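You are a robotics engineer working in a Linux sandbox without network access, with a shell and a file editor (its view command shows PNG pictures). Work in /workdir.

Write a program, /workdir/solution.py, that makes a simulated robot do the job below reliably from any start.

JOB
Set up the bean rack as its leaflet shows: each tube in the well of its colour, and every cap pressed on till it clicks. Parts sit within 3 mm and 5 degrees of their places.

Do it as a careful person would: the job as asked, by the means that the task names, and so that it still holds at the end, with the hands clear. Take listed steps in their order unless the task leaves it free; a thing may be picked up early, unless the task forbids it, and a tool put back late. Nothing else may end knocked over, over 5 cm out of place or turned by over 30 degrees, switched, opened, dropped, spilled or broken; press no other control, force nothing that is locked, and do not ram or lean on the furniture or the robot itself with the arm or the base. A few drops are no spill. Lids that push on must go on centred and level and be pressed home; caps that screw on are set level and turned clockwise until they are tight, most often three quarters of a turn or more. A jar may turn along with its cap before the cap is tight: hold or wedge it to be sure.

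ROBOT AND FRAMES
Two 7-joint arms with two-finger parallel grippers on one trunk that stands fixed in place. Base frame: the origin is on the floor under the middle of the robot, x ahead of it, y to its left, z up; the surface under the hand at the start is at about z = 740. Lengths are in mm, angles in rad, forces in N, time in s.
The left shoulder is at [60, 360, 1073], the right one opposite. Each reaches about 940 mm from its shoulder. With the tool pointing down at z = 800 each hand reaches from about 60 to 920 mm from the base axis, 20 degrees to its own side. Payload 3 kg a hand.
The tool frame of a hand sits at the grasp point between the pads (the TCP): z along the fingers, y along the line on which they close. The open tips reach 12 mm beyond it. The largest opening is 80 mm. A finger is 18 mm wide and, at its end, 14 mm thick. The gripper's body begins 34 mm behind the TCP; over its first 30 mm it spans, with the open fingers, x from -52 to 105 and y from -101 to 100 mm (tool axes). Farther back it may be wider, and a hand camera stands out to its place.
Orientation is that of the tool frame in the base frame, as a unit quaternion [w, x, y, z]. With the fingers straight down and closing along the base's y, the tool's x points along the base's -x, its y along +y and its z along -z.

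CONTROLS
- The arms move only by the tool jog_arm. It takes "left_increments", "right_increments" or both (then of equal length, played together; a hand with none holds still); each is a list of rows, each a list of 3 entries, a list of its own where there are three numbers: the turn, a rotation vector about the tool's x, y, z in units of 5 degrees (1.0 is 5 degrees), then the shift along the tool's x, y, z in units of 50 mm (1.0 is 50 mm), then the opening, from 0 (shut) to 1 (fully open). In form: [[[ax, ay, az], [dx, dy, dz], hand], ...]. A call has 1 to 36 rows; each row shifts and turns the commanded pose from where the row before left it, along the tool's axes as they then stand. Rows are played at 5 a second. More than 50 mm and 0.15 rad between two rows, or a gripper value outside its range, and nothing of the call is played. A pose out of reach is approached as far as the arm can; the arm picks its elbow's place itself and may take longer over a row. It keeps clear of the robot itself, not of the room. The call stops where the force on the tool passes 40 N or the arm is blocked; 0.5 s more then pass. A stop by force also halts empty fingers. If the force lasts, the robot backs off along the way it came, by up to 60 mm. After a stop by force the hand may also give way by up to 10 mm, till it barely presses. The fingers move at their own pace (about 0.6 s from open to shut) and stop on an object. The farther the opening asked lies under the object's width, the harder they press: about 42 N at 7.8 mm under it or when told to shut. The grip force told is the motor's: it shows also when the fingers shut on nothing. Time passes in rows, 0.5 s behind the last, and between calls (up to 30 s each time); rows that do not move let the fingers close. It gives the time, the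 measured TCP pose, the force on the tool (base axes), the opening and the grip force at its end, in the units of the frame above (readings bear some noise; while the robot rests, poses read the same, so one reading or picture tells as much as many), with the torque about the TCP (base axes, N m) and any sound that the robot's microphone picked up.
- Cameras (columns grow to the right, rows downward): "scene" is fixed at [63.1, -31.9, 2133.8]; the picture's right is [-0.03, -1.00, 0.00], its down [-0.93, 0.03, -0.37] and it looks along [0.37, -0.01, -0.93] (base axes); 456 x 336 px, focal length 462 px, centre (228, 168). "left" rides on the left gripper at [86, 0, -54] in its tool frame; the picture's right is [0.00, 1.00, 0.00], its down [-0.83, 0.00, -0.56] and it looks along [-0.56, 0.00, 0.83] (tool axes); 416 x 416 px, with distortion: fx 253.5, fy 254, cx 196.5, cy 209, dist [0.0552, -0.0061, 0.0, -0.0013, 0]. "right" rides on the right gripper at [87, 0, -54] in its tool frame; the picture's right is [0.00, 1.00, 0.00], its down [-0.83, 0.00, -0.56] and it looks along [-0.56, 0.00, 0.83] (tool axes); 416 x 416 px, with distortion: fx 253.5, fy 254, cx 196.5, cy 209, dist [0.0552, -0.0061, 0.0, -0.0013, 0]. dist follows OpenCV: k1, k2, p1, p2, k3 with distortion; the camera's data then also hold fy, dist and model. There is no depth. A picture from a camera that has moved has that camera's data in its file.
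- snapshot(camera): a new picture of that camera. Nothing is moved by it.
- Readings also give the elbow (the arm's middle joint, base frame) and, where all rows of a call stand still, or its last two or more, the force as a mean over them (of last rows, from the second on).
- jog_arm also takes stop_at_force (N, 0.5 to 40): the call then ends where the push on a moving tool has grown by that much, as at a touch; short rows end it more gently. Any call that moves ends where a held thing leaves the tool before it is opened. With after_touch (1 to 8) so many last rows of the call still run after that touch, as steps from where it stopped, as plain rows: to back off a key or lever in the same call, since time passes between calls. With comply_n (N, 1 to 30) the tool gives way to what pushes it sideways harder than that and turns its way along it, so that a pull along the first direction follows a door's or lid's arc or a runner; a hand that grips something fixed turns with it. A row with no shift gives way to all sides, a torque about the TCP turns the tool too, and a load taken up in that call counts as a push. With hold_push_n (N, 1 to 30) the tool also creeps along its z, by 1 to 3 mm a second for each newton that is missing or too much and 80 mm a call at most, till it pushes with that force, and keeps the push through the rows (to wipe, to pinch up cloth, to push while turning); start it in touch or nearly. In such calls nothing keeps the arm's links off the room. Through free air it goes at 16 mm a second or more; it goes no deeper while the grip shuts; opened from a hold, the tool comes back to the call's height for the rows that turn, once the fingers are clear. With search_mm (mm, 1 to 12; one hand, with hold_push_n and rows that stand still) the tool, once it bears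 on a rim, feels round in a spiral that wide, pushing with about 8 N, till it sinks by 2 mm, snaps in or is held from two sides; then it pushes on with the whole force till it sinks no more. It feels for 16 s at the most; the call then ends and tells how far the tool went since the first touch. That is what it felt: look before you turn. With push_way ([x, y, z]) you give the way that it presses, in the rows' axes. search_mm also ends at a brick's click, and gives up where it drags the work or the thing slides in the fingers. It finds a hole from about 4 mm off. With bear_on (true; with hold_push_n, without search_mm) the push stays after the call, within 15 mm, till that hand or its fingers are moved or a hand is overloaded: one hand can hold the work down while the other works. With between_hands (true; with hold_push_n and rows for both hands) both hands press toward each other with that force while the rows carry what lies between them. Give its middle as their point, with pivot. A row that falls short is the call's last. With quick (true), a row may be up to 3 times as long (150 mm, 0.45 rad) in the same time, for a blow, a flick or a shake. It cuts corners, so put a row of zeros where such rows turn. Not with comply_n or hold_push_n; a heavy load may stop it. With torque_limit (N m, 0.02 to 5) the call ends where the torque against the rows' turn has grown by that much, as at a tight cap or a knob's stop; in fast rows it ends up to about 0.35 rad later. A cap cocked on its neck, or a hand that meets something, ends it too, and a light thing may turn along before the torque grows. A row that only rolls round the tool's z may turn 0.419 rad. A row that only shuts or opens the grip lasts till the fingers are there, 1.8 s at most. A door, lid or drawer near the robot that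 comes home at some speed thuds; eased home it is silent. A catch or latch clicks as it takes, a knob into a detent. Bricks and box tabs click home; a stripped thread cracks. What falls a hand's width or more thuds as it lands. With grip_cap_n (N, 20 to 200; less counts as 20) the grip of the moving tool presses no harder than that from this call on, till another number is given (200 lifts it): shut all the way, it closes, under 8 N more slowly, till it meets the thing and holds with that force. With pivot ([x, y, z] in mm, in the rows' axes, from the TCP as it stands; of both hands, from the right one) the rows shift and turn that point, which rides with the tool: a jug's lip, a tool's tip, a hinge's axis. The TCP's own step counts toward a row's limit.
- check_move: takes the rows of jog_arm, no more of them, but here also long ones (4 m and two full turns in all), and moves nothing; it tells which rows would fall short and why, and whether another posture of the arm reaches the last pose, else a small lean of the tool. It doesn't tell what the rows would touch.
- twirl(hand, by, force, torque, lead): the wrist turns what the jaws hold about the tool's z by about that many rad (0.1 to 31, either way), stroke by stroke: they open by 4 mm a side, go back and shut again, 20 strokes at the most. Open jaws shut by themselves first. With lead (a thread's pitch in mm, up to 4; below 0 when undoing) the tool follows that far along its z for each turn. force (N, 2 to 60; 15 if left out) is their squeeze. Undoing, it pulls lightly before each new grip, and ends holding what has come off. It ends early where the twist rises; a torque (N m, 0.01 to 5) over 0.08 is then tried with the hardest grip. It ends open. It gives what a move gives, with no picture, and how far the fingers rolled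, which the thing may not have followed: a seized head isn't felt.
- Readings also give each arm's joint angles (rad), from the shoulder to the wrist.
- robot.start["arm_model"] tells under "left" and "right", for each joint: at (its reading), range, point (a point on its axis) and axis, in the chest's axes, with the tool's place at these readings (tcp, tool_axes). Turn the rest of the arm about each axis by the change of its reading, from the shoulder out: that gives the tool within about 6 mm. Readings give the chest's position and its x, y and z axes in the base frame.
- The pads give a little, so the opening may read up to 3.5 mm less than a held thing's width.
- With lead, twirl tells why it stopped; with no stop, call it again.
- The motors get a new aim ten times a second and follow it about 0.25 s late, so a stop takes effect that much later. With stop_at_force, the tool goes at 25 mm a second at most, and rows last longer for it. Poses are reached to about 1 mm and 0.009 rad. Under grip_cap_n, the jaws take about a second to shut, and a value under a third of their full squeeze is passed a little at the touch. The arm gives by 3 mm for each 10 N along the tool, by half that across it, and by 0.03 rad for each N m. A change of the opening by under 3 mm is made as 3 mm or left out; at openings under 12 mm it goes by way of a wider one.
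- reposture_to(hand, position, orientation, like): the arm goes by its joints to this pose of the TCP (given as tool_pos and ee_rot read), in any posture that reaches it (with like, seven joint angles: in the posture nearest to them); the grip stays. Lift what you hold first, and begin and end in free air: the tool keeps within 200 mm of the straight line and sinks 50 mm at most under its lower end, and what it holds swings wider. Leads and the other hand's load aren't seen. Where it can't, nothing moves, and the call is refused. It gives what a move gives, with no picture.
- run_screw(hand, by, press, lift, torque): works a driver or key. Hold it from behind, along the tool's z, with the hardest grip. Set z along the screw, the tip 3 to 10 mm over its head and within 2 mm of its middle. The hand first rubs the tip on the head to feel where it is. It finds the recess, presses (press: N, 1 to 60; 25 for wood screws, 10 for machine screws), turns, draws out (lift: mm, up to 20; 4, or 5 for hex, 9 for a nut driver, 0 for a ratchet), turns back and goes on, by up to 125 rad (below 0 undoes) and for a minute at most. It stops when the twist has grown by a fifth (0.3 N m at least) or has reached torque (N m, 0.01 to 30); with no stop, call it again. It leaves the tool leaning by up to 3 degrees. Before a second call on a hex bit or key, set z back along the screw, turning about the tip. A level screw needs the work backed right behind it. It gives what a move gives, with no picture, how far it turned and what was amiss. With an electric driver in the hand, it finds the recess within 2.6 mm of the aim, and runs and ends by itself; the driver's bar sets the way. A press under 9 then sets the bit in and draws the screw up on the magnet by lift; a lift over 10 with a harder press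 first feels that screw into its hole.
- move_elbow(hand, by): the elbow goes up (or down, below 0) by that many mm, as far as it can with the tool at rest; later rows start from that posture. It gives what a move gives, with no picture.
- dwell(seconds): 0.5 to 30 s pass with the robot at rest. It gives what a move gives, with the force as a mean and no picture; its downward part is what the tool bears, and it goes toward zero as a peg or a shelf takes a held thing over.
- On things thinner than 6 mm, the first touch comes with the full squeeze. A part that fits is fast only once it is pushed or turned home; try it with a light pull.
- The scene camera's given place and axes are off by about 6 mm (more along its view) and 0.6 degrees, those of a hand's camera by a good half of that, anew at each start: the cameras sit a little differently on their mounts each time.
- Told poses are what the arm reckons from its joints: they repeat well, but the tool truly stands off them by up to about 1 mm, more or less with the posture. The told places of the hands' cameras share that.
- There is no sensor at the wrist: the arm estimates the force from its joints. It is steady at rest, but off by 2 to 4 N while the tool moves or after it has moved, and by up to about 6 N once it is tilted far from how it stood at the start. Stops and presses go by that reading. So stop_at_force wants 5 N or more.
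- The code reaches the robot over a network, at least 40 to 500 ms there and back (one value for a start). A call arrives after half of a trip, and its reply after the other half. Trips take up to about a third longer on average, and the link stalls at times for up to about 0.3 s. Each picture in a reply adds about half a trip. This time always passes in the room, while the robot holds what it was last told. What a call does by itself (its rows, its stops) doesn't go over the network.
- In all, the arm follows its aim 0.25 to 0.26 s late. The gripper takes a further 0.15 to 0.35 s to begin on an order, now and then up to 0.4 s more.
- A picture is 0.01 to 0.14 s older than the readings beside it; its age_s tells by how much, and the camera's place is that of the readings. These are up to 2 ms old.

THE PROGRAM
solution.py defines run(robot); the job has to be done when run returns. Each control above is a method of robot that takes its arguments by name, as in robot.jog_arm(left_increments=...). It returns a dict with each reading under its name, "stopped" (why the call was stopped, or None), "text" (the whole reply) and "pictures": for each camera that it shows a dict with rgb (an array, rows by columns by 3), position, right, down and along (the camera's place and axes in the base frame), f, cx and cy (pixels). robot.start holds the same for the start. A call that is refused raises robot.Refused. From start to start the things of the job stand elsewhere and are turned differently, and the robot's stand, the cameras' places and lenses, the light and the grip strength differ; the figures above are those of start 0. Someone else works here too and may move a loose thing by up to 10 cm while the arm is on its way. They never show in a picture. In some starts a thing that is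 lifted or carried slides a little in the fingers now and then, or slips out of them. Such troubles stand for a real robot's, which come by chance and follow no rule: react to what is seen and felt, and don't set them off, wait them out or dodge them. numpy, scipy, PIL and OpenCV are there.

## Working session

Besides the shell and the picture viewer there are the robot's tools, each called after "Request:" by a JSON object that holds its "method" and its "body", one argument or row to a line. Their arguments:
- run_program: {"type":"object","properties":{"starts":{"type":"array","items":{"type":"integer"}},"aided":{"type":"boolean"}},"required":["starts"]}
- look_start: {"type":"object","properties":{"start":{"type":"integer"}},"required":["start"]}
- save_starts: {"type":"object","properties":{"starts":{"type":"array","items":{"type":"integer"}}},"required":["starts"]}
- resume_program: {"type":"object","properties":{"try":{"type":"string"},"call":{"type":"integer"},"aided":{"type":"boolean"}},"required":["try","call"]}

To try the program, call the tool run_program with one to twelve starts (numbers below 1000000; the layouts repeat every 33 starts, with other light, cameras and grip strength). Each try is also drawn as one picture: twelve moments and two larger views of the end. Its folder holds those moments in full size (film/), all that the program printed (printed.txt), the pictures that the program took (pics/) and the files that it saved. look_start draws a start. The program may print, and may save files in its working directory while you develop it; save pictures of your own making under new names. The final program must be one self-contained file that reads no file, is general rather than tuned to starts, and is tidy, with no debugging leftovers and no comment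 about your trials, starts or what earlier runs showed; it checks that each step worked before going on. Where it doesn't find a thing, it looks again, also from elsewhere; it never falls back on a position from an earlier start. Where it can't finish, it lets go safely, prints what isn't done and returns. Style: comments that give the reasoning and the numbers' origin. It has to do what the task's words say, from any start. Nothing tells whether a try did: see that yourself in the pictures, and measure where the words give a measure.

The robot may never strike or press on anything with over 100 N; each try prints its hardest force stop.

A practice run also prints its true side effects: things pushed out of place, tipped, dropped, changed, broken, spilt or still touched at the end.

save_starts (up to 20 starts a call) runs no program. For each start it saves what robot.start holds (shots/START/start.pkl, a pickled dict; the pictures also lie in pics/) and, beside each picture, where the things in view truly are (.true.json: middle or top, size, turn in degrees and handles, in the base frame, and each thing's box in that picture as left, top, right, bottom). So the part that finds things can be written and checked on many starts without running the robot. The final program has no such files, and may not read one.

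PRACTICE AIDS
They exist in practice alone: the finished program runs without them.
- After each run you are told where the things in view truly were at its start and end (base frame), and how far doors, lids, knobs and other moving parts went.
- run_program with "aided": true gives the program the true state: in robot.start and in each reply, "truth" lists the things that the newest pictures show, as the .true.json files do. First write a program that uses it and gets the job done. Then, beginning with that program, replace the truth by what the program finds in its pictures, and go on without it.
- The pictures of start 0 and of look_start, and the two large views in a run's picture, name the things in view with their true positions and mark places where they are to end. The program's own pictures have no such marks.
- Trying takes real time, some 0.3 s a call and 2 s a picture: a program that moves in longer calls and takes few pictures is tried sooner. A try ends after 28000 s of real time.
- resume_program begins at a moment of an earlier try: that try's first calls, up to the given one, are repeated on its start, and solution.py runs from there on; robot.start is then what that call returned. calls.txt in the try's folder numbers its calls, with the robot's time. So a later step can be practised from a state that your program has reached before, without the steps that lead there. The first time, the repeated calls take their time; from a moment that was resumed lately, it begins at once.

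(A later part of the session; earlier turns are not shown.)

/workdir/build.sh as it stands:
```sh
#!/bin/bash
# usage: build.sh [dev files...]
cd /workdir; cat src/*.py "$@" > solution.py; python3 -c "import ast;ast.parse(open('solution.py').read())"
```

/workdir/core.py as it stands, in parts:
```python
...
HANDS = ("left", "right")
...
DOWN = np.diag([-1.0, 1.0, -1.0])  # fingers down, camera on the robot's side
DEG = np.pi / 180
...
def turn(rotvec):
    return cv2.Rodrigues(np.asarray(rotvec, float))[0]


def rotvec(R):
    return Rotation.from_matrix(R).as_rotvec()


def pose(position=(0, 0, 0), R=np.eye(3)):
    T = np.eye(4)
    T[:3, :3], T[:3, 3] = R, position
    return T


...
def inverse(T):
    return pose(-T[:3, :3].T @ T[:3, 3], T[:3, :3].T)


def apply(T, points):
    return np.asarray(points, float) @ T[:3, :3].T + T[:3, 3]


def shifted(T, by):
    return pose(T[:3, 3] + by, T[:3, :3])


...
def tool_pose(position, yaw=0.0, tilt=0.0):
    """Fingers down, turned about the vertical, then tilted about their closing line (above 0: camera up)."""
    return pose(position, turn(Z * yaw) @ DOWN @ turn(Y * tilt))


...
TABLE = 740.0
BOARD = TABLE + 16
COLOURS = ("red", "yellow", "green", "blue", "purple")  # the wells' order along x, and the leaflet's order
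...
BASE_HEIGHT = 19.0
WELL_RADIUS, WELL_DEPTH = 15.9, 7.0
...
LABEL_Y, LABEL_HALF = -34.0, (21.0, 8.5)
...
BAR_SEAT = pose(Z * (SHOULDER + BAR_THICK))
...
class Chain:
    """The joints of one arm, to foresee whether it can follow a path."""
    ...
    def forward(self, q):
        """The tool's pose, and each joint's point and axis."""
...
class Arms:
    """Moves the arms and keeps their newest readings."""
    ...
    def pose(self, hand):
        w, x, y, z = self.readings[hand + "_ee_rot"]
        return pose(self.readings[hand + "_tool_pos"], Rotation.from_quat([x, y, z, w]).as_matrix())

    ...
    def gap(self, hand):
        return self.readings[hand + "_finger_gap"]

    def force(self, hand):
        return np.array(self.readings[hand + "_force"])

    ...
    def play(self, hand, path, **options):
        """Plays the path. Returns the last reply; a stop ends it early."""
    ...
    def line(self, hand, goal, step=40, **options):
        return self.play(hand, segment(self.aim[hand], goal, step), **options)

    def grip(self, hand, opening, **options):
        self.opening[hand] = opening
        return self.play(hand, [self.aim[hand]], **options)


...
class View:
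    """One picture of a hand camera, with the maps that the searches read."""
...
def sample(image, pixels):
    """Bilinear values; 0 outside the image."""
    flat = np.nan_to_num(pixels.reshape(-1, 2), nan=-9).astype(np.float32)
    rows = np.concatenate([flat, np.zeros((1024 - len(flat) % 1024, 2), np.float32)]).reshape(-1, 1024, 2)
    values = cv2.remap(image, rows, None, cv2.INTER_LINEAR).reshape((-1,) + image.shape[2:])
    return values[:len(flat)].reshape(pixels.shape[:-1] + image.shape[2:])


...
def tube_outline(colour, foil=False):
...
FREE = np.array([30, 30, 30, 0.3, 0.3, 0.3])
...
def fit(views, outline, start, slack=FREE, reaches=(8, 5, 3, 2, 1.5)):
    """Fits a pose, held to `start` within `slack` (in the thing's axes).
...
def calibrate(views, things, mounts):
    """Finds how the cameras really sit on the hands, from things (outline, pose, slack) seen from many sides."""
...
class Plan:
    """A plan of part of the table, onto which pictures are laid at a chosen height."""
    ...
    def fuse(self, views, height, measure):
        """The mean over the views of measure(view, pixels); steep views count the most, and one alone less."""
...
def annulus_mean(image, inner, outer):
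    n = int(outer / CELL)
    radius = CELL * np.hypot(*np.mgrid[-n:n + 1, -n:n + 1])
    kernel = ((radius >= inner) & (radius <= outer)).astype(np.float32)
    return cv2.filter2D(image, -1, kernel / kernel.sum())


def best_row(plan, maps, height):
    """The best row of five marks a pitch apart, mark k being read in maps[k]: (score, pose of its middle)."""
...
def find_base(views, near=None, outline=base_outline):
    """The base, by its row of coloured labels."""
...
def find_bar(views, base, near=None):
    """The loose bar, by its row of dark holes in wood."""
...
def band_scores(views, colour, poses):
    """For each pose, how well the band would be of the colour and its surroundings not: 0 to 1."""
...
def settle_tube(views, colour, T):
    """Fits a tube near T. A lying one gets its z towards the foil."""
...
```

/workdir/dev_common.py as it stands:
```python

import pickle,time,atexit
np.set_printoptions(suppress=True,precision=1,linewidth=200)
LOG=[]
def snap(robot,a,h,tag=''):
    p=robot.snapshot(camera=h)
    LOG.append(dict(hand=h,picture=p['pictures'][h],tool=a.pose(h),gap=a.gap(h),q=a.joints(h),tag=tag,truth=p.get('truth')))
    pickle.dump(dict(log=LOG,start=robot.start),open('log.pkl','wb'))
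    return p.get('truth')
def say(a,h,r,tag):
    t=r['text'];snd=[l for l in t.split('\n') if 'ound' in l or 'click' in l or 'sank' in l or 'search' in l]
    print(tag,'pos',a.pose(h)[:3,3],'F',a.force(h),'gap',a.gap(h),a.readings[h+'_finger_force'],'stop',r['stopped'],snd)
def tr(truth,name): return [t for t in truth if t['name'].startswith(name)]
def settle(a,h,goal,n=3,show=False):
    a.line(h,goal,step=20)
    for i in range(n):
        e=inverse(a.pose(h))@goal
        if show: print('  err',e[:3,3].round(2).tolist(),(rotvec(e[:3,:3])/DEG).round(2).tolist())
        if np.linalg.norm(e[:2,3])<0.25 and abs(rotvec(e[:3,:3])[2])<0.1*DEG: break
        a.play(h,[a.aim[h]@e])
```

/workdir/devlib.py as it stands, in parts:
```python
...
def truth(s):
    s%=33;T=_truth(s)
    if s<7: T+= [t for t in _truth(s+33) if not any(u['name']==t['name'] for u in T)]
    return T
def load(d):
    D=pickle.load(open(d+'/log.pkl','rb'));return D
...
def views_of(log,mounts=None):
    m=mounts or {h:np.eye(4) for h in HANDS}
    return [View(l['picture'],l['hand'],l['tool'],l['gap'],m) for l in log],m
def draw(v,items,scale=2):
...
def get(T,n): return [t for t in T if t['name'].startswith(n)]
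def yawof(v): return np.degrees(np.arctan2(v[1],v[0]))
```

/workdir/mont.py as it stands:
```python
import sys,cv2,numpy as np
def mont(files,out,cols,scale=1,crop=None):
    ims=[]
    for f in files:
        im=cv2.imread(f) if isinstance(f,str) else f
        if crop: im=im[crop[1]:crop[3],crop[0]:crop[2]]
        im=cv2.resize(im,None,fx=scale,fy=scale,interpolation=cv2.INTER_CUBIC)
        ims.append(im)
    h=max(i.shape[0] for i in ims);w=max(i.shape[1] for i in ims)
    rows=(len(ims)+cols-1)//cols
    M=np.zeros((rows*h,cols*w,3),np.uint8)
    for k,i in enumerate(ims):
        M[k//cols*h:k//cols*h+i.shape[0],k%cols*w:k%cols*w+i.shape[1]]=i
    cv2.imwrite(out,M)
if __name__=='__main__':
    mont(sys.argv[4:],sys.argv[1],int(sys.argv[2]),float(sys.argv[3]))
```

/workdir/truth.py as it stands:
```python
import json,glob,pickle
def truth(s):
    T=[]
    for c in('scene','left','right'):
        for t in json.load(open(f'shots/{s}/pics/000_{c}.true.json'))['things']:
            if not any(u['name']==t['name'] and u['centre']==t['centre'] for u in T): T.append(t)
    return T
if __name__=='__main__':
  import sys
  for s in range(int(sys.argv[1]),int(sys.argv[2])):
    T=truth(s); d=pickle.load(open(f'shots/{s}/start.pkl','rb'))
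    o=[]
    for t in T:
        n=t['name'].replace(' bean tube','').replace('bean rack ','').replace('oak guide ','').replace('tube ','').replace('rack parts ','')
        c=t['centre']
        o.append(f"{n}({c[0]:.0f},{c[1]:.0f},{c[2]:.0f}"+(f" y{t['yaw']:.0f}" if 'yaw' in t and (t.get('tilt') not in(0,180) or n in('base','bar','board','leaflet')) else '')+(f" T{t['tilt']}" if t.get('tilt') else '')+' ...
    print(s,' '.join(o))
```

View /workdir/v/a.png

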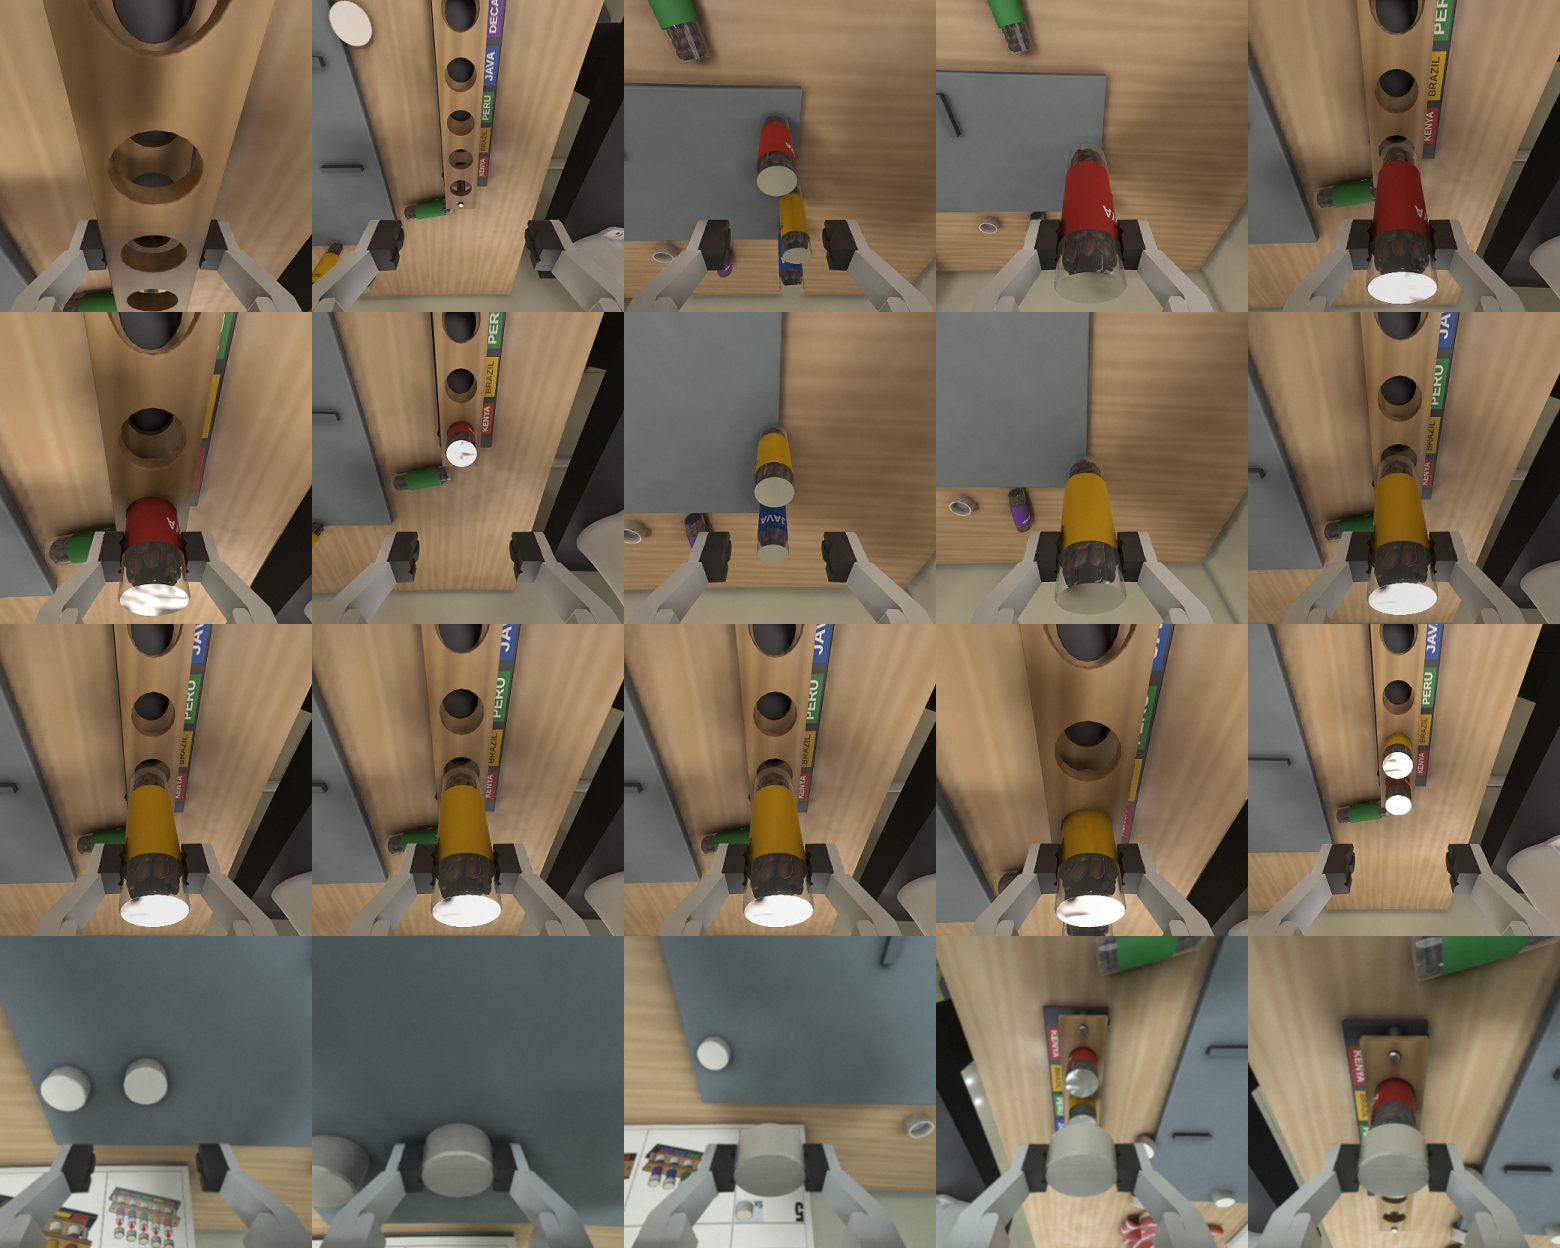

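```bash
cd /workdir && cat >> dev_common.py <<'EOF'
def say(a,h,r,tag):
    extra={k:v for k,v in r.items() if not any(k.startswith(p) for p in ('left_','right_','chest','text','truth','pictures','clock','stopped','left j','right j'))}
    print(tag,'pos',a.pose(h)[:3,3],'F',a.force(h),'gap',a.gap(h),a.readings[h+'_finger_force'],'stop',(r['stopped'] or '')[:70],extra)
def brief(truth,name='',zmin=0): return [(t['name'],t['centre'],t.get('tilt')) for t in truth if name in t['name'] and t['centre'][2]>zmin and 'napkin' not in t['name'] and 'leaflet' not in t['name']]
EOF
cat > dev_e5.py <<'EOF'
def run(robot):
    a=Arms(robot);h='right';a.opening[h]=0
    g=tool_pose((380.3,99.3,868),-90*DEG)
    for off in ((2,0),(0,1.5),(1,0),(0,0)):
        a.line(h,shifted(g,(*off,6)));a.line(h,shifted(g,(*off,0)))
        r=a.line(h,shifted(g,(*off,-24)),step=1.5,stop_at_force=6);say(a,h,r,'down %s'%(off,));print(brief(snap(robot,a,h),'cap',800))
    z=a.pose(h)[2,3]
    for k in range(1,12):
        r=a.play(h,[shifted(g,(0,0,z-868-1.5*k))]*3);say(a,h,r,'push %d'%k)
        if 'click' in r['text'] or r['stopped']: print(r['text'][-300:]);break
    print(brief(snap(robot,a,h),'cap',800))
    a.line(h,shifted(a.aim[h],Z*3));r=a.grip(h,56);say(a,h,r,'open')
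    a.line(h,shifted(a.aim[h],Z*80));print(brief(snap(robot,a,h),'',790))
EOF
./build.sh dev_common.py dev_e5.py
```

```text
(no output)
```

Request:
{"method": "resume_program", "body": {
  "try": "012_start0",
  "call": 105,
  "aided": true
}}

```text
start 0: the program ran to its end; ended at 177 s after 27 calls; force stops 1, the hardest at 52 N; side effects: none; picture: runs/013_start0/film.png
truly, at the start (base frame, mm): bean rack base middle [699.0, 17.0, 788.0], turned -91.0 degrees; oak guide bar middle [565.0, 18.0, 770.0], turned -91.0 degrees; red bean tube middle [550.0, 281.0, 804.0], turned -173.0 degrees; yellow bean tube middle [646.0, 302.0, 803.0], turned 22.0 degrees; green bean tube middle [442.0, 197.0, 755.0], turned -77.0 degrees; blue bean tube middle [720.0, 301.0, 803.0], turned -91.0 degrees; purple bean tube middle [827.0, 181.0, 755.0], turned -90.0 degrees; tube cap middle [818.0, 76.0, 749.0], turned 168.0 degrees; tube cap middle [682.0, -238.0, 765.0], turned 89.0 degrees; tube cap middle [492.0, -90.0, 757.0], turned -121.0 degrees; tube cap middle [675.0, -169.0, 765.0], turned 81.0 degrees; tube cap middle [511.0, -277.0, 757.0], turned 74.0 degrees; rack parts board middle [640.0, 18.0, 752.0], turned -91.0 degrees; red napkin middle [603.0, -479.0, 748.0], its own corners [[572.0, -352.0, 741.0], [641.0, -534.0, 754.0], [619.0, -432.0, 755.0], [730.0, -485.0, 749.0]], 36% lying open; bean rack leaflet middle [916.0, -322.0, 873.0], turned -90.0 degrees
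truly, at the end (base frame, mm): bean rack base middle [374.0, -1.0, 772.0], turned -90.0 degrees; oak guide bar middle [381.0, -1.0, 797.0], turned -90.0 degrees; red bean tube middle [381.0, 100.0, 800.0], turned -82.0 degrees; yellow bean tube middle [381.0, 49.0, 800.0], turned 112.0 degrees; green bean tube middle [442.0, 197.0, 755.0], turned -77.0 degrees; blue bean tube middle [720.0, 301.0, 804.0], turned -91.0 degrees; purple bean tube middle [827.0, 181.0, 755.0], turned -90.0 degrees; tube cap middle [818.0, 76.0, 749.0], turned 168.0 degrees; tube cap middle [682.0, -238.0, 765.0], turned 89.0 degrees; tube cap middle [492.0, -90.0, 757.0], turned -121.0 degrees; tube cap middle [381.0, 100.0, 842.0], turned -9.0 degrees; tube cap middle [511.0, -277.0, 757.0], turned 74.0 degrees; rack parts board middle [640.0, 18.0, 752.0], turned -91.0 degrees
down (2, 0) pos [381.7  99.6 861. ] F [2.2 1.4 1.8] gap 34.8 42.3 stop stopped in row 8 (right hand): the force on the tool changed by as muc {}
[('tube cap', [382.0, 99.0, 855.0], 0)]
down (0, 1.5) pos [380.6 100.8 861.3] F [2.  1.3 1.2] gap 34.8 41.8 stop stopped in row 8 (right hand): the force on the tool changed by as muc {}
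[('tube cap', [381.0, 101.0, 856.0], 0)]
down (1, 0) pos [380.8  99.3 849.2] F [0.7 0.1 0.6] gap 34.8 42.1 stop stopped in row 14 (right hand): the force on the tool changed by as mu {}
[('tube cap', [381.0, 99.0, 843.0], 0)]
down (0, 0) pos [381.5  99.  849. ] F [1.3 0.4 2. ] gap 34.8 42.2 stop stopped in row 15 (right hand): the force on the tool changed by as mu {}
[('tube cap', [381.0, 99.0, 843.0], 0)]
push 1 pos [380.   99.2 848.8] F [1.6 0.3 4. ] gap 34.8 42.0 stop  {}
push 2 pos [380.3  99.5 848.7] F [1.6 0.7 8.3] gap 34.8 41.7 stop  {}
push 3 pos [380.2  99.8 848.6] F [ 2.5 -0.2 10.3] gap 34.8 41.9 stop  {}
push 4 pos [380.8  99.7 847.4] F [ 0.6  0.3 24.2] gap 34.8 41.9 stop  {'heard': 'snap'}
push 5 pos [381.2 100.3 847.3] F [-1.7 -2.3 37.2] gap 34.8 42.3 stop  {}
push 6 pos [382.  100.4 847.5] F [1.  0.  4.6] gap 34.8 42.2 stop stopped in row 2 (right hand): the force on the tool passed its limit  {'stops so far': '1, the hardest at 52 N'}
 position: [-0.0, -0.1, 1073.1]
chest axes: [[1.0, 0.0, 0.0], [0.0, 1.0, -0.0001], [0.0, 0.0001, 1.0]]
stops so far: 1, the hardest at 52 N
stopped in row 2 (right hand): the force on the tool passed its limit at 52 N (the readings are from after the stop); the commanded pose is now the measured one
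[('tube cap', [382.0, 100.0, 842.0], 0)]
open pos [381.9 100.4 850.2] F [1.7 2.  1.3] gap 55.7 0.0 stop  {'stops so far': '1, the hardest at 52 N'}
[('oak guide bar', [381.0, -1.0, 797.0], 0), ('red bean tube', [381.0, 100.0, 800.0], 0), ('yellow bean tube', [381.0, 49.0, 800.0], 0), ('blue bean tube', [720.0, 301.0, 804.0], 0), ('tube cap', [381.0, 100.0, 842.0], 0)]
```

```bash
cd /workdir && cut -c1-330 runs/013_start0/printed.txt
```

```text
down (2, 0) pos [381.7  99.6 861. ] F [2.2 1.4 1.8] gap 34.8 42.3 stop stopped in row 8 (right hand): the force on the tool changed by as muc {}
[('tube cap', [382.0, 99.0, 855.0], 0)]
down (0, 1.5) pos [380.6 100.8 861.3] F [2.  1.3 1.2] gap 34.8 41.8 stop stopped in row 8 (right hand): the force on the tool changed by as muc {}
[('tube cap', [381.0, 101.0, 856.0], 0)]
down (1, 0) pos [380.8  99.3 849.2] F [0.7 0.1 0.6] gap 34.8 42.1 stop stopped in row 14 (right hand): the force on the tool changed by as mu {}
[('tube cap', [381.0, 99.0, 843.0], 0)]
down (0, 0) pos [381.5  99.  849. ] F [1.3 0.4 2. ] gap 34.8 42.2 stop stopped in row 15 (right hand): the force on the tool changed by as mu {}
[('tube cap', [381.0, 99.0, 843.0], 0)]
push 1 pos [380.   99.2 848.8] F [1.6 0.3 4. ] gap 34.8 42.0 stop  {}
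push 2 pos [380.3  99.5 848.7] F [1.6 0.7 8.3] gap 34.8 41.7 stop  {}
push 3 pos [380.2  99.8 848.6] F [ 2.5 -0.2 10.3] gap 34.8 41.9 stop  {}
push 4 pos [380.8  99.7 847.4] F [ 0.6  0.3 24.2] gap 34.8 41.9 stop  {'heard': 'snap'}
push 5 pos [381.2 100.3 847.3] F [-1.7 -2.3 37.2] gap 34.8 42.3 stop  {}
push 6 pos [382.  100.4 847.5] F [1.  0.  4.6] gap 34.8 42.2 stop stopped in row 2 (right hand): the force on the tool passed its limit  {'stops so far': '1, the hardest at 52 N'}
 position: [-0.0, -0.1, 1073.1]
chest axes: [[1.0, 0.0, 0.0], [0.0, 1.0, -0.0001], [0.0, 0.0001, 1.0]]
stops so far: 1, the hardest at 52 N
stopped in row 2 (right hand): the force on the tool passed its limit at 52 N (the readings are from after the stop); the commanded pose is now the measured one
[('tube cap', [382.0, 100.0, 842.0], 0)]
open pos [381.9 100.4 850.2] F [1.7 2.  1.3] gap 55.7 0.0 stop  {'stops so far': '1, the hardest at 52 N'}
[('oak guide bar', [381.0, -1.0, 797.0], 0), ('red bean tube', [381.0, 100.0, 800.0], 0), ('yellow bean tube', [381.0, 49.0, 800.0], 0), ('blue bean tube', [720.0, 301.0, 804.0], 0), ('tube cap', [381.0, 100.0, 842.0], 0)]
```

```bash
cd /workdir && cat > dev_e6.py <<'EOF'
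def run(robot):
    a=Arms(robot);h='left';a.opening[h]=0
    base=pose((379.2,1.5,759),turn(-90.05*DEG*Z))
    held=pose((-3.48,2.27,-3.27),turn(np.array([0,0,179.67])*DEG)@DOWN)
    m={k:np.eye(4) for k in HANDS}
    for off in ((2,1.5,0),(0,0,.8),(-2,-1,-.5),(3,0,0),(0,3,0),(1.5,-1.5,.6),(-1,2,1)):
        snap(robot,a,h);l=LOG[-1];v=View(l['picture'],h,l['tool'],l['gap'],m)
        T,sh,n=fit([v],bar_outline,l['tool']@held);held=inverse(l['tool'])@T
        print('==',off,'held',held[:3,3],rotvec(held[:3,:3]@DOWN)/DEG,round(sh,2))
        seat=base@BAR_SEAT@inverse(held)
        g=pose(seat[:3,3]+(off[0],off[1],20),turn(Z*off[2]*DEG)@seat[:3,:3])
        a.line(h,g,step=10)
        rel=lambda:a.pose(h)[:3,3]-seat[:3,3]
        r=a.line(h,shifted(g,-Z*22),step=2,stop_at_force=7);print(' down',rel(),a.readings[h+'_wrist_torque'])
        if rel()[2]>11:
            r=a.play(h,[a.aim[h]]*3,hold_push_n=8,search_mm=4);print(' search',rel(),r['stopped'][30:80],a.force(h))
        if rel()[2]>3:
            P=a.aim[h];r=a.play(h,[P@pose(Y*y) for y in (0,.5,1,.5,0,-.5,-1,-.5,0,.5,1,1.5,2,1.5,1,.5,0,-.5,-1,-1.5,-2,-1.5,-1,-.5,0,0)],hold_push_n=8);print(' sweep',rel(),r['stopped'],a.force(h))
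        print(' ',brief(snap(robot,a,h),'oak'),brief(LOG[-1]['truth'],'base'))
        a.line(h,shifted(a.aim[h],Z*(seat[2,3]+26-a.aim[h][2,3])),step=5)
EOF
./build.sh dev_common.py dev_e6.py
```

```text
(no output)
```

Request:
{"method": "resume_program", "body": {
  "try": "008_start0",
  "call": 43,
  "aided": true
}}

```text
start 0: the program ran to its end; ended at 135 s after 42 calls; force stops 0; side effects: br bar is still touched; picture: runs/014_start0/film.png
truly, at the start (base frame, mm): bean rack base middle [699.0, 17.0, 788.0], turned -91.0 degrees; oak guide bar middle [565.0, 18.0, 770.0], turned -91.0 degrees; red bean tube middle [550.0, 281.0, 804.0], turned -173.0 degrees; yellow bean tube middle [646.0, 302.0, 803.0], turned 22.0 degrees; green bean tube middle [442.0, 197.0, 755.0], turned -77.0 degrees; blue bean tube middle [720.0, 301.0, 803.0], turned -91.0 degrees; purple bean tube middle [827.0, 181.0, 755.0], turned -90.0 degrees; tube cap middle [818.0, 76.0, 749.0], turned 168.0 degrees; tube cap middle [682.0, -238.0, 765.0], turned 89.0 degrees; tube cap middle [492.0, -90.0, 757.0], turned -121.0 degrees; tube cap middle [675.0, -169.0, 765.0], turned 81.0 degrees; tube cap middle [511.0, -277.0, 757.0], turned 74.0 degrees; rack parts board middle [640.0, 18.0, 752.0], turned -91.0 degrees; red napkin middle [603.0, -479.0, 748.0], its own corners [[572.0, -352.0, 741.0], [641.0, -534.0, 754.0], [619.0, -432.0, 755.0], [730.0, -485.0, 749.0]], 36% lying open; bean rack leaflet middle [916.0, -322.0, 873.0], turned -90.0 degrees
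truly, at the end (base frame, mm): bean rack base middle [374.0, -1.0, 772.0], turned -90.0 degrees; oak guide bar middle [380.0, 0.0, 822.0], turned -90.0 degrees; red bean tube middle [550.0, 281.0, 804.0], turned -173.0 degrees; yellow bean tube middle [646.0, 302.0, 804.0], turned 22.0 degrees; green bean tube middle [442.0, 197.0, 755.0], turned -77.0 degrees; blue bean tube middle [720.0, 301.0, 804.0], turned -91.0 degrees; purple bean tube middle [827.0, 181.0, 755.0], turned -90.0 degrees; tube cap middle [818.0, 76.0, 749.0], turned 168.0 degrees; tube cap middle [682.0, -238.0, 765.0], turned 89.0 degrees; tube cap middle [492.0, -90.0, 757.0], turned -121.0 degrees; tube cap middle [675.0, -169.0, 765.0], turned 81.0 degrees; tube cap middle [511.0, -277.0, 757.0], turned 74.0 degrees; rack parts board middle [640.0, 18.0, 752.0], turned -91.0 degrees; red napkin middle [603.0, -479.0, 748.0], its own corners [[572.0, -352.0, 741.0], [641.0, -534.0, 754.0], [619.0, -432.0, 755.0], [730.0, -485.0, 749.0]], 36% lying open; almond cookie box middle [335.0, -670.0, 759.0], turned -3.0 degrees; shipping label middle [575.0, -725.0, 815.0], turned -90.0 degrees
== (2, 1.5, 0) held [-3.4  2.4 -2.7] [ -0.1   0.4 179.7] 0.77
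 down [ 1.7  1.6 13.9] [-0.2, -0.18, 0.09]
 search [-0.5  0.9  0.6] it sank and bears again, or is held from two sides [ 0.6 -1.7 -1.5]
  [('oak guide bar', [380.0, 0.0, 797.0], 0)] [('bean rack base', [374.0, -1.0, 772.0], 0)]
== (0, 0, 0.8) held [-3.2  2.5 -2.9] [ -0.1   0.8 179.8] 0.75
 down [-0.1 -0.1 13.6] [-0.35, -0.07, 0.02]
 search [-0.7  0.2  0.6] it sank and bears again, or is held from two sides [ 0.  -0.9 -2.5]
  [('oak guide bar', [380.0, 0.0, 797.0], 0)] [('bean rack base', [374.0, -1.0, 772.0], 0)]
== (-2, -1, -0.5) held [-3.3  2.9 -3.4] [  1.4   0.6 180. ] 0.82
 down [-1.1 -0.3  1.3] [-0.17, -0.03, 0.22]
  [('oak guide bar', [380.0, -1.0, 797.0], 0)] [('bean rack base', [374.0, -1.0, 772.0], 0)]
== (3, 0, 0) held [-3.4  2.4 -3.7] [  1.    0.8 179.8] 0.81
 down [ 1.2 -0.3 13.9] [0.05, -0.17, 0.17]
 search [-0.6  0.3  0.9] it sank and bears again, or is held from two sides [-0.4  1.7  1.5]
  [('oak guide bar', [380.0, -1.0, 797.0], 0)] [('bean rack base', [374.0, -1.0, 772.0], 0)]
== (0, 3, 0) held [-3.3  2.5 -3.8] [ -3.7   2.1 179.7] 0.79
 down [ 1.   2.6 14. ] [-0.23, 0.18, -0.03]
 search [-0.5  0.6  0.6] it sank and bears again, or is held from two sides [ 0.2  0.4 -1. ]
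  [('oak guide bar', [381.0, -1.0, 797.0], 0)] [('bean rack base', [374.0, -1.0, 772.0], 0)]
== (1.5, -1.5, 0.6) held [-3.2  2.4 -4.4] [   2.2   -2.  -179.9] 0.81
 down [ 2.4 -1.4 14.2] [-0.07, 0.05, 0.02]
 search [1.9 0.2 7.6] it sank and bears again, or is held from two sides [-0.4 -1.3  0.8]
 sweep [3.  0.4 7.9] None [ 1.2 -1.7  5.4]
  [('oak guide bar', [384.0, -1.0, 804.0], 3)] [('bean rack base', [374.0, -1.0, 772.0], 0)]
== (-1, 2, 1) held [-3.1  2.4 -4.3] [   1.8   -2.1 -179.9] 0.83
 down [-0.7  2.2 14.1] [0.05, -0.04, 0.11]
 search [-0.7  0.5  1.1] it sank and bears again, or is held from two sides [-0.8 -1.6 -0.8]
  [('oak guide bar', [380.0, 0.0, 797.0], 1)] [('bean rack base', [374.0, -1.0, 772.0], 0)]
```

```bash
cd /workdir && head -12 runs/014_start0/printed.txt | cut -c1-200;  cat > dev_e7.py <<'EOF'
def run(robot):
    a=Arms(robot);h='right';a.opening[h]=0
    g=tool_pose((380.6,99.3,868),-90*DEG)
    for off in ((2,0),(0,2),(-2,-2),(3,-1),(-3.5,0),(0,-4)):
        a.line(h,shifted(g,(*off,6)));a.line(h,shifted(g,(*off,0)))
        r=a.line(h,shifted(g,(*off,-24)),step=2,stop_at_force=6);print('down',off,a.pose(h)[:3,3]-g[:3,3]);t=r['clock']
        r=a.play(h,[a.aim[h]]*3,hold_push_n=8,search_mm=5);print('  search',a.pose(h)[:3,3]-g[:3,3],r['stopped'][30:80],a.force(h),r.get('heard'),round(r['clock']-t,1))
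        print('  ',brief(snap(robot,a,h),'',795))
        if r.get('heard'): break
        a.line(h,shifted(a.aim[h],Z*20),step=5)
EOF
./build.sh dev_common.py dev_e7.py
```

```text
== (2, 1.5, 0) held [-3.4  2.4 -2.7] [ -0.1   0.4 179.7] 0.77
 down [ 1.7  1.6 13.9] [-0.2, -0.18, 0.09]
 search [-0.5  0.9  0.6] it sank and bears again, or is held from two sides [ 0.6 -1.7 -1.5]
  [('oak guide bar', [380.0, 0.0, 797.0], 0)] [('bean rack base', [374.0, -1.0, 772.0], 0)]
== (0, 0, 0.8) held [-3.2  2.5 -2.9] [ -0.1   0.8 179.8] 0.75
 down [-0.1 -0.1 13.6] [-0.35, -0.07, 0.02]
 search [-0.7  0.2  0.6] it sank and bears again, or is held from two sides [ 0.  -0.9 -2.5]
  [('oak guide bar', [380.0, 0.0, 797.0], 0)] [('bean rack base', [374.0, -1.0, 772.0], 0)]
== (-2, -1, -0.5) held [-3.3  2.9 -3.4] [  1.4   0.6 180. ] 0.82
 down [-1.1 -0.3  1.3] [-0.17, -0.03, 0.22]
  [('oak guide bar', [380.0, -1.0, 797.0], 0)] [('bean rack base', [374.0, -1.0, 772.0], 0)]
== (3, 0, 0) held [-3.4  2.4 -3.7] [  1.    0.8 179.8] 0.81
```

Request:
{"method": "resume_program", "body": {
  "try": "012_start0",
  "call": 105,
  "aided": true
}}

```text
start 0: the program ran to its end; ended at 155 s after 5 calls; force stops 0; side effects: br cap3 is still touched; picture: runs/015_start0/film.png
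truly, at the start (base frame, mm): bean rack base middle [699.0, 17.0, 788.0], turned -91.0 degrees; oak guide bar middle [565.0, 18.0, 770.0], turned -91.0 degrees; red bean tube middle [550.0, 281.0, 804.0], turned -173.0 degrees; yellow bean tube middle [646.0, 302.0, 803.0], turned 22.0 degrees; green bean tube middle [442.0, 197.0, 755.0], turned -77.0 degrees; blue bean tube middle [720.0, 301.0, 803.0], turned -91.0 degrees; purple bean tube middle [827.0, 181.0, 755.0], turned -90.0 degrees; tube cap middle [818.0, 76.0, 749.0], turned 168.0 degrees; tube cap middle [682.0, -238.0, 765.0], turned 89.0 degrees; tube cap middle [492.0, -90.0, 757.0], turned -121.0 degrees; tube cap middle [675.0, -169.0, 765.0], turned 81.0 degrees; tube cap middle [511.0, -277.0, 757.0], turned 74.0 degrees; rack parts board middle [640.0, 18.0, 752.0], turned -91.0 degrees; red napkin middle [603.0, -479.0, 748.0], its own corners [[572.0, -352.0, 741.0], [641.0, -534.0, 754.0], [619.0, -432.0, 755.0], [730.0, -485.0, 749.0]], 36% lying open; bean rack leaflet middle [916.0, -322.0, 873.0], turned -90.0 degrees
truly, at the end (base frame, mm): bean rack base middle [374.0, -1.0, 772.0], turned -90.0 degrees; oak guide bar middle [381.0, 0.0, 797.0], turned -90.0 degrees; red bean tube middle [382.0, 100.0, 800.0], turned -82.0 degrees; yellow bean tube middle [381.0, 49.0, 800.0], turned 112.0 degrees; green bean tube middle [442.0, 197.0, 755.0], turned -77.0 degrees; blue bean tube middle [720.0, 301.0, 804.0], turned -91.0 degrees; purple bean tube middle [827.0, 181.0, 755.0], turned -90.0 degrees; tube cap middle [818.0, 76.0, 749.0], turned 168.0 degrees; tube cap middle [682.0, -238.0, 765.0], turned 89.0 degrees; tube cap middle [492.0, -90.0, 757.0], turned -121.0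 degrees; tube cap middle [382.0, 100.0, 842.0], turned -9.0 degrees; tube cap middle [511.0, -277.0, 757.0], turned 74.0 degrees; rack parts board middle [640.0, 18.0, 752.0], turned -91.0 degrees
down (2, 0) [ 1.6  0.2 -6.5]
  search [  1.2   0.9 -20.3]  it sank and bears again, or is held from two side [1.8 0.6 1.1] snap 3.4
   [('oak guide bar', [381.0, 0.0, 797.0], 0), ('red bean tube', [382.0, 100.0, 800.0], 0), ('yellow bean tube', [381.0, 49.0, 800.0], 0), ('blue bean tube', [720.0, 301.0, 804.0], 0), ('tube cap', [382.0, 100.0, 842.0], 0)]
```

```bash
cd /workdir && cat > t4.py <<'EOF'
from devlib import *
from mont import mont
D=load('runs/007_start34');V,m=views_of(D['log'])
mont([v.rgb[...,::-1].astype(np.uint8) for v in V],'v/a.png',5,0.75)
D=load('runs/007_start49');V,m=views_of(D['log'])
mont([v.rgb[...,::-1].astype(np.uint8) for v in V],'v/b.png',5,0.75)
s=D['start'];chest=pose(s["chest position"], np.array(s["chest axes"]).T);c=Chain(s['arm_model']['left'],chest)
T,P,A=c.forward(np.array(s['left_joint angles']));print(apply(inverse(T),P));print(P)
EOF
python3 t4.py
```

```text
[[ 561.9  155.3    9.9]
 [ 561.9  155.3    9.9]
 [ 531.8  149.5 -304.6]
 [ 452.8  127.4 -296.6]
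 [  84.7   23.9 -207. ]
 [  84.7   23.9 -207. ]
 [  -0.    -0.1 -100. ]]
[[  59.9  359.9 1073. ]
 [  59.9  359.9 1073. ]
 [  90.3  354.  1387.5]
 [ 169.3  331.7 1379.4]
 [ 537.1  227.8 1289.4]
 [ 537.1  227.8 1289.4]
 [ 621.7  203.7 1182.3]]
```

View /workdir/v/a.png

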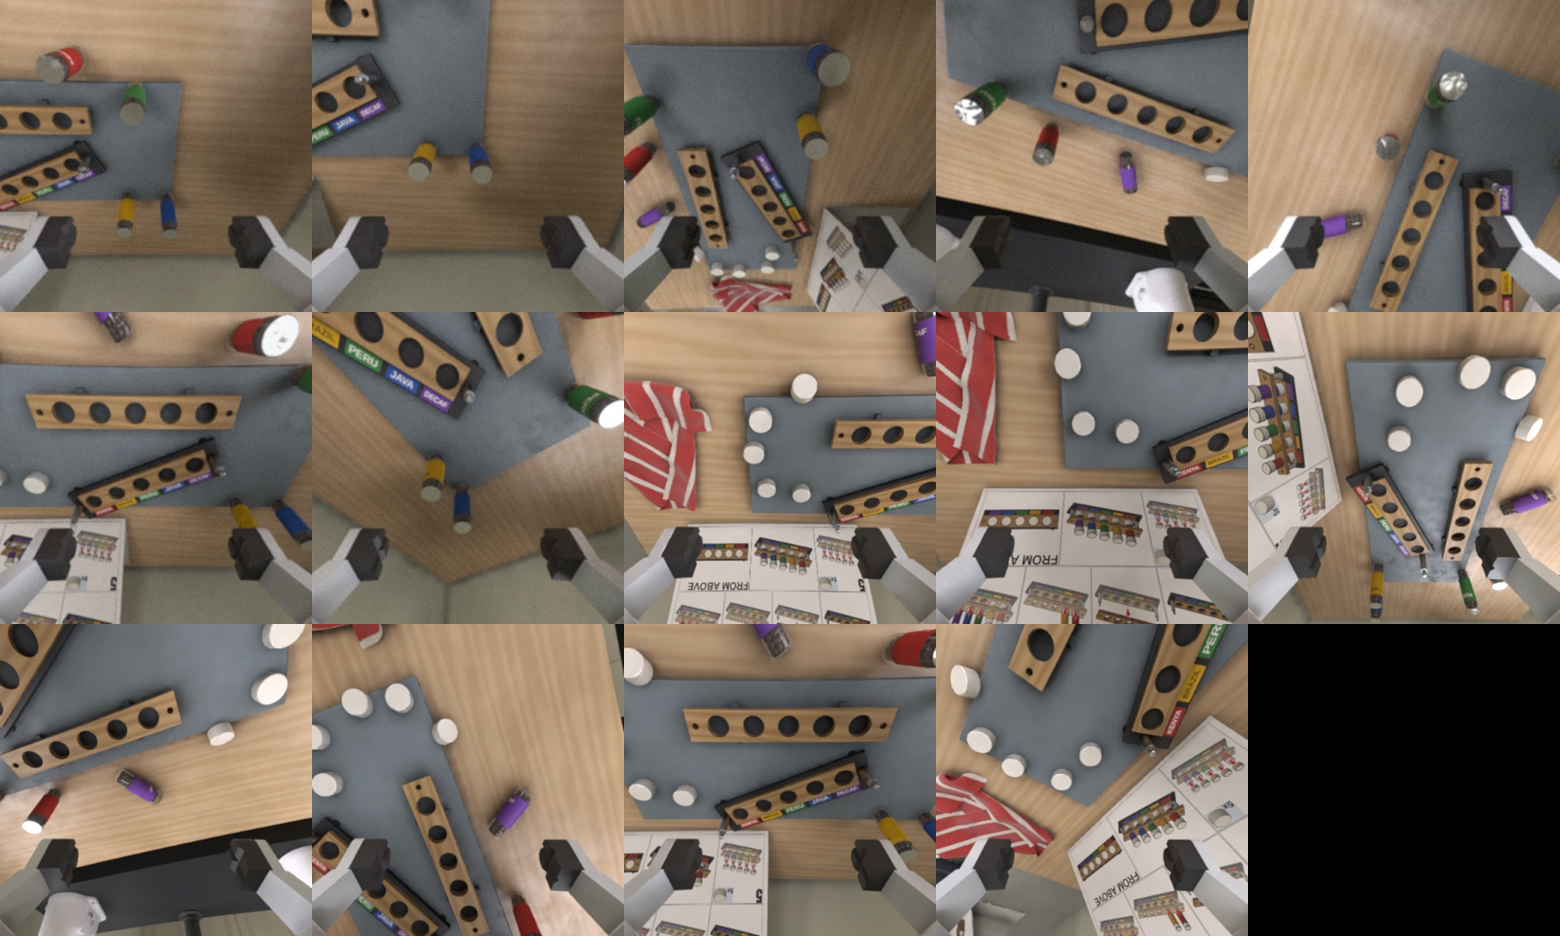

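View /workdir/v/b.png

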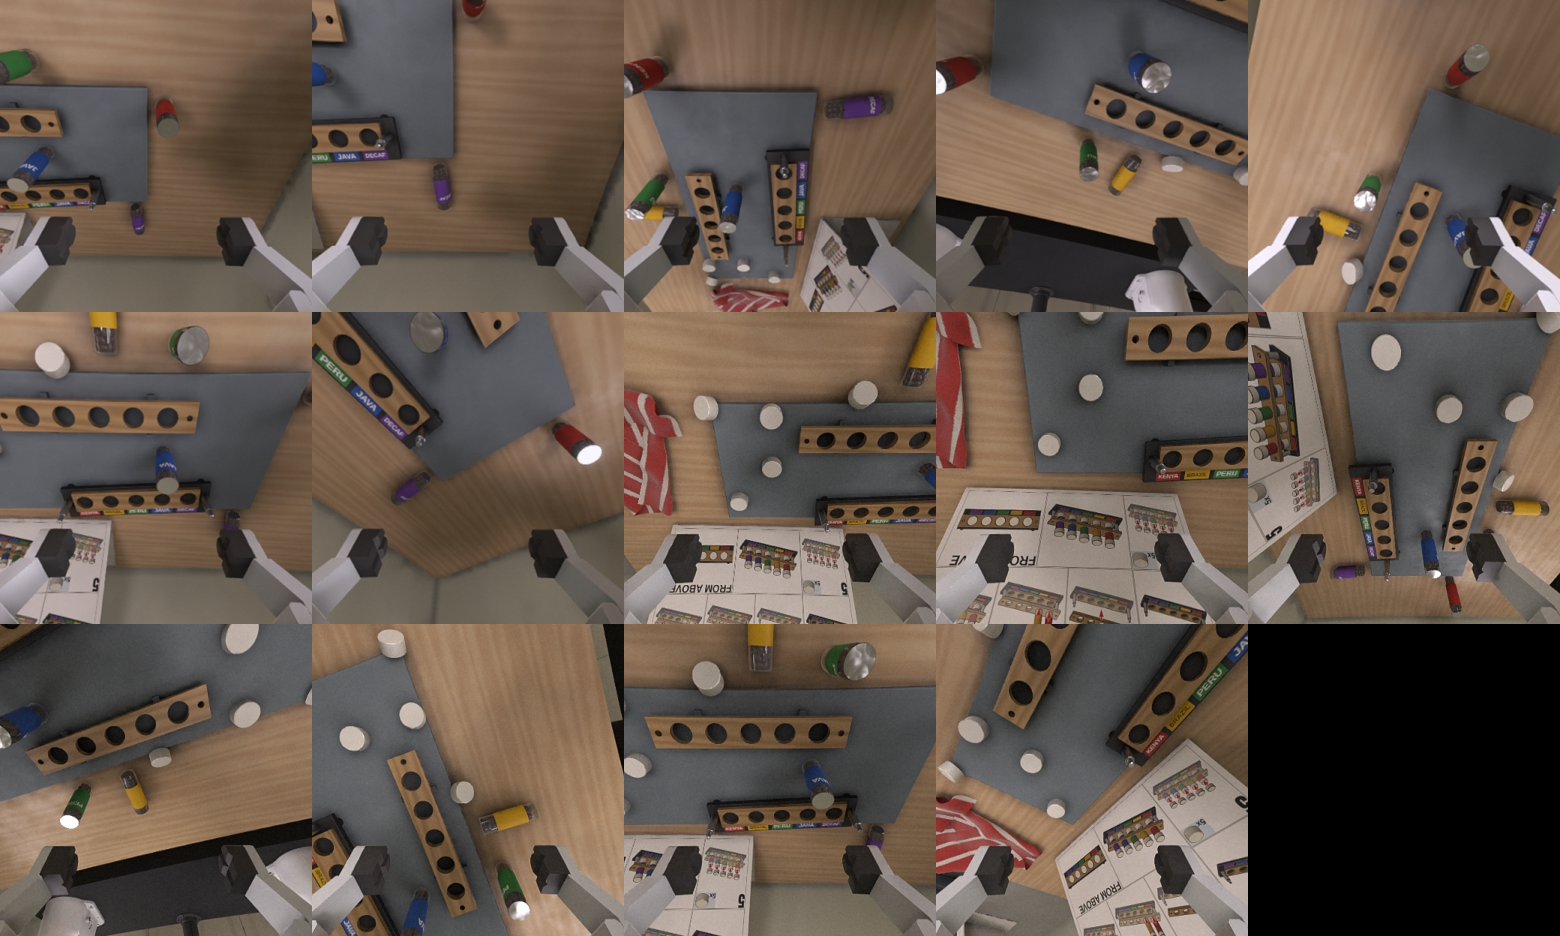

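```bash
cd /workdir && cat > t4.py <<'EOF'
from devlib import *
from mont import mont
D=load('runs/007_start34');V,m=views_of(D['log']);T=truth(34)
b=find_base(V);a=find_bar(V,b);b,a=calibrate(V,[(base_outline,b,FREE),(bar_outline,a,FREE)],m)
P=pose(get(T,'red bean')[0]['centre'])
print([round(float(band_scores([v],'red',[P])[0]),2) for v in V],band_scores(V,'red',[P]))
Q,sh,n=settle_tube(V,'red',P);print(Q[:3,3],sh,n,band_scores(V,'red',[Q]))
mont([draw(V[k],[(tube_outline('red'),Q)],1) for k in (0,3,5,10)]+[np.dstack([V[k].paint['red']*255]*3).astype(np.uint8) for k in (0,3,5,10)],'v/a.png',4)
D=load('runs/007_start49');V,m=views_of(D['log']);plan=Plan()
for support in (BOARD,TABLE):
    height = support + BASE_HEIGHT - WELL_DEPTH
    maps = [annulus_mean(plan.fuse(V, height, lambda v, px: sample(v.paint[c], px)), 0, 9) for c in COLOURS]
    score, row = best_row(plan, maps, height);print(score,row[:3,3],yawof(row[:,0]))
    r=fit(V, base_outline, row @ pose((0, -LABEL_Y, WELL_DEPTH)), reaches=(12, 10, 8, 6));print(r[0][:3,3],r[1:])
EOF
python3 t4.py
```

```text
[0.3, 0.0, 0.0, 0.47, 0.01, 0.0, 0.0, 0.0, 0.0, 0.0, 0.59, 0.0, 0.0, 0.0] [0.7]
[479.1 132.  786.7] 0.7813504823151125 311 [0.7]
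0.58221024 [765.   15.2 768. ] 94.0
[730.6   0.5 775.2] (np.float64(0.39675324675324675), 1540)
0.4889787 [777.5   6.5 752. ] 96.00000000000001
[731.2   0.1 775.2] (np.float64(0.37735849056603776), 1537)
```

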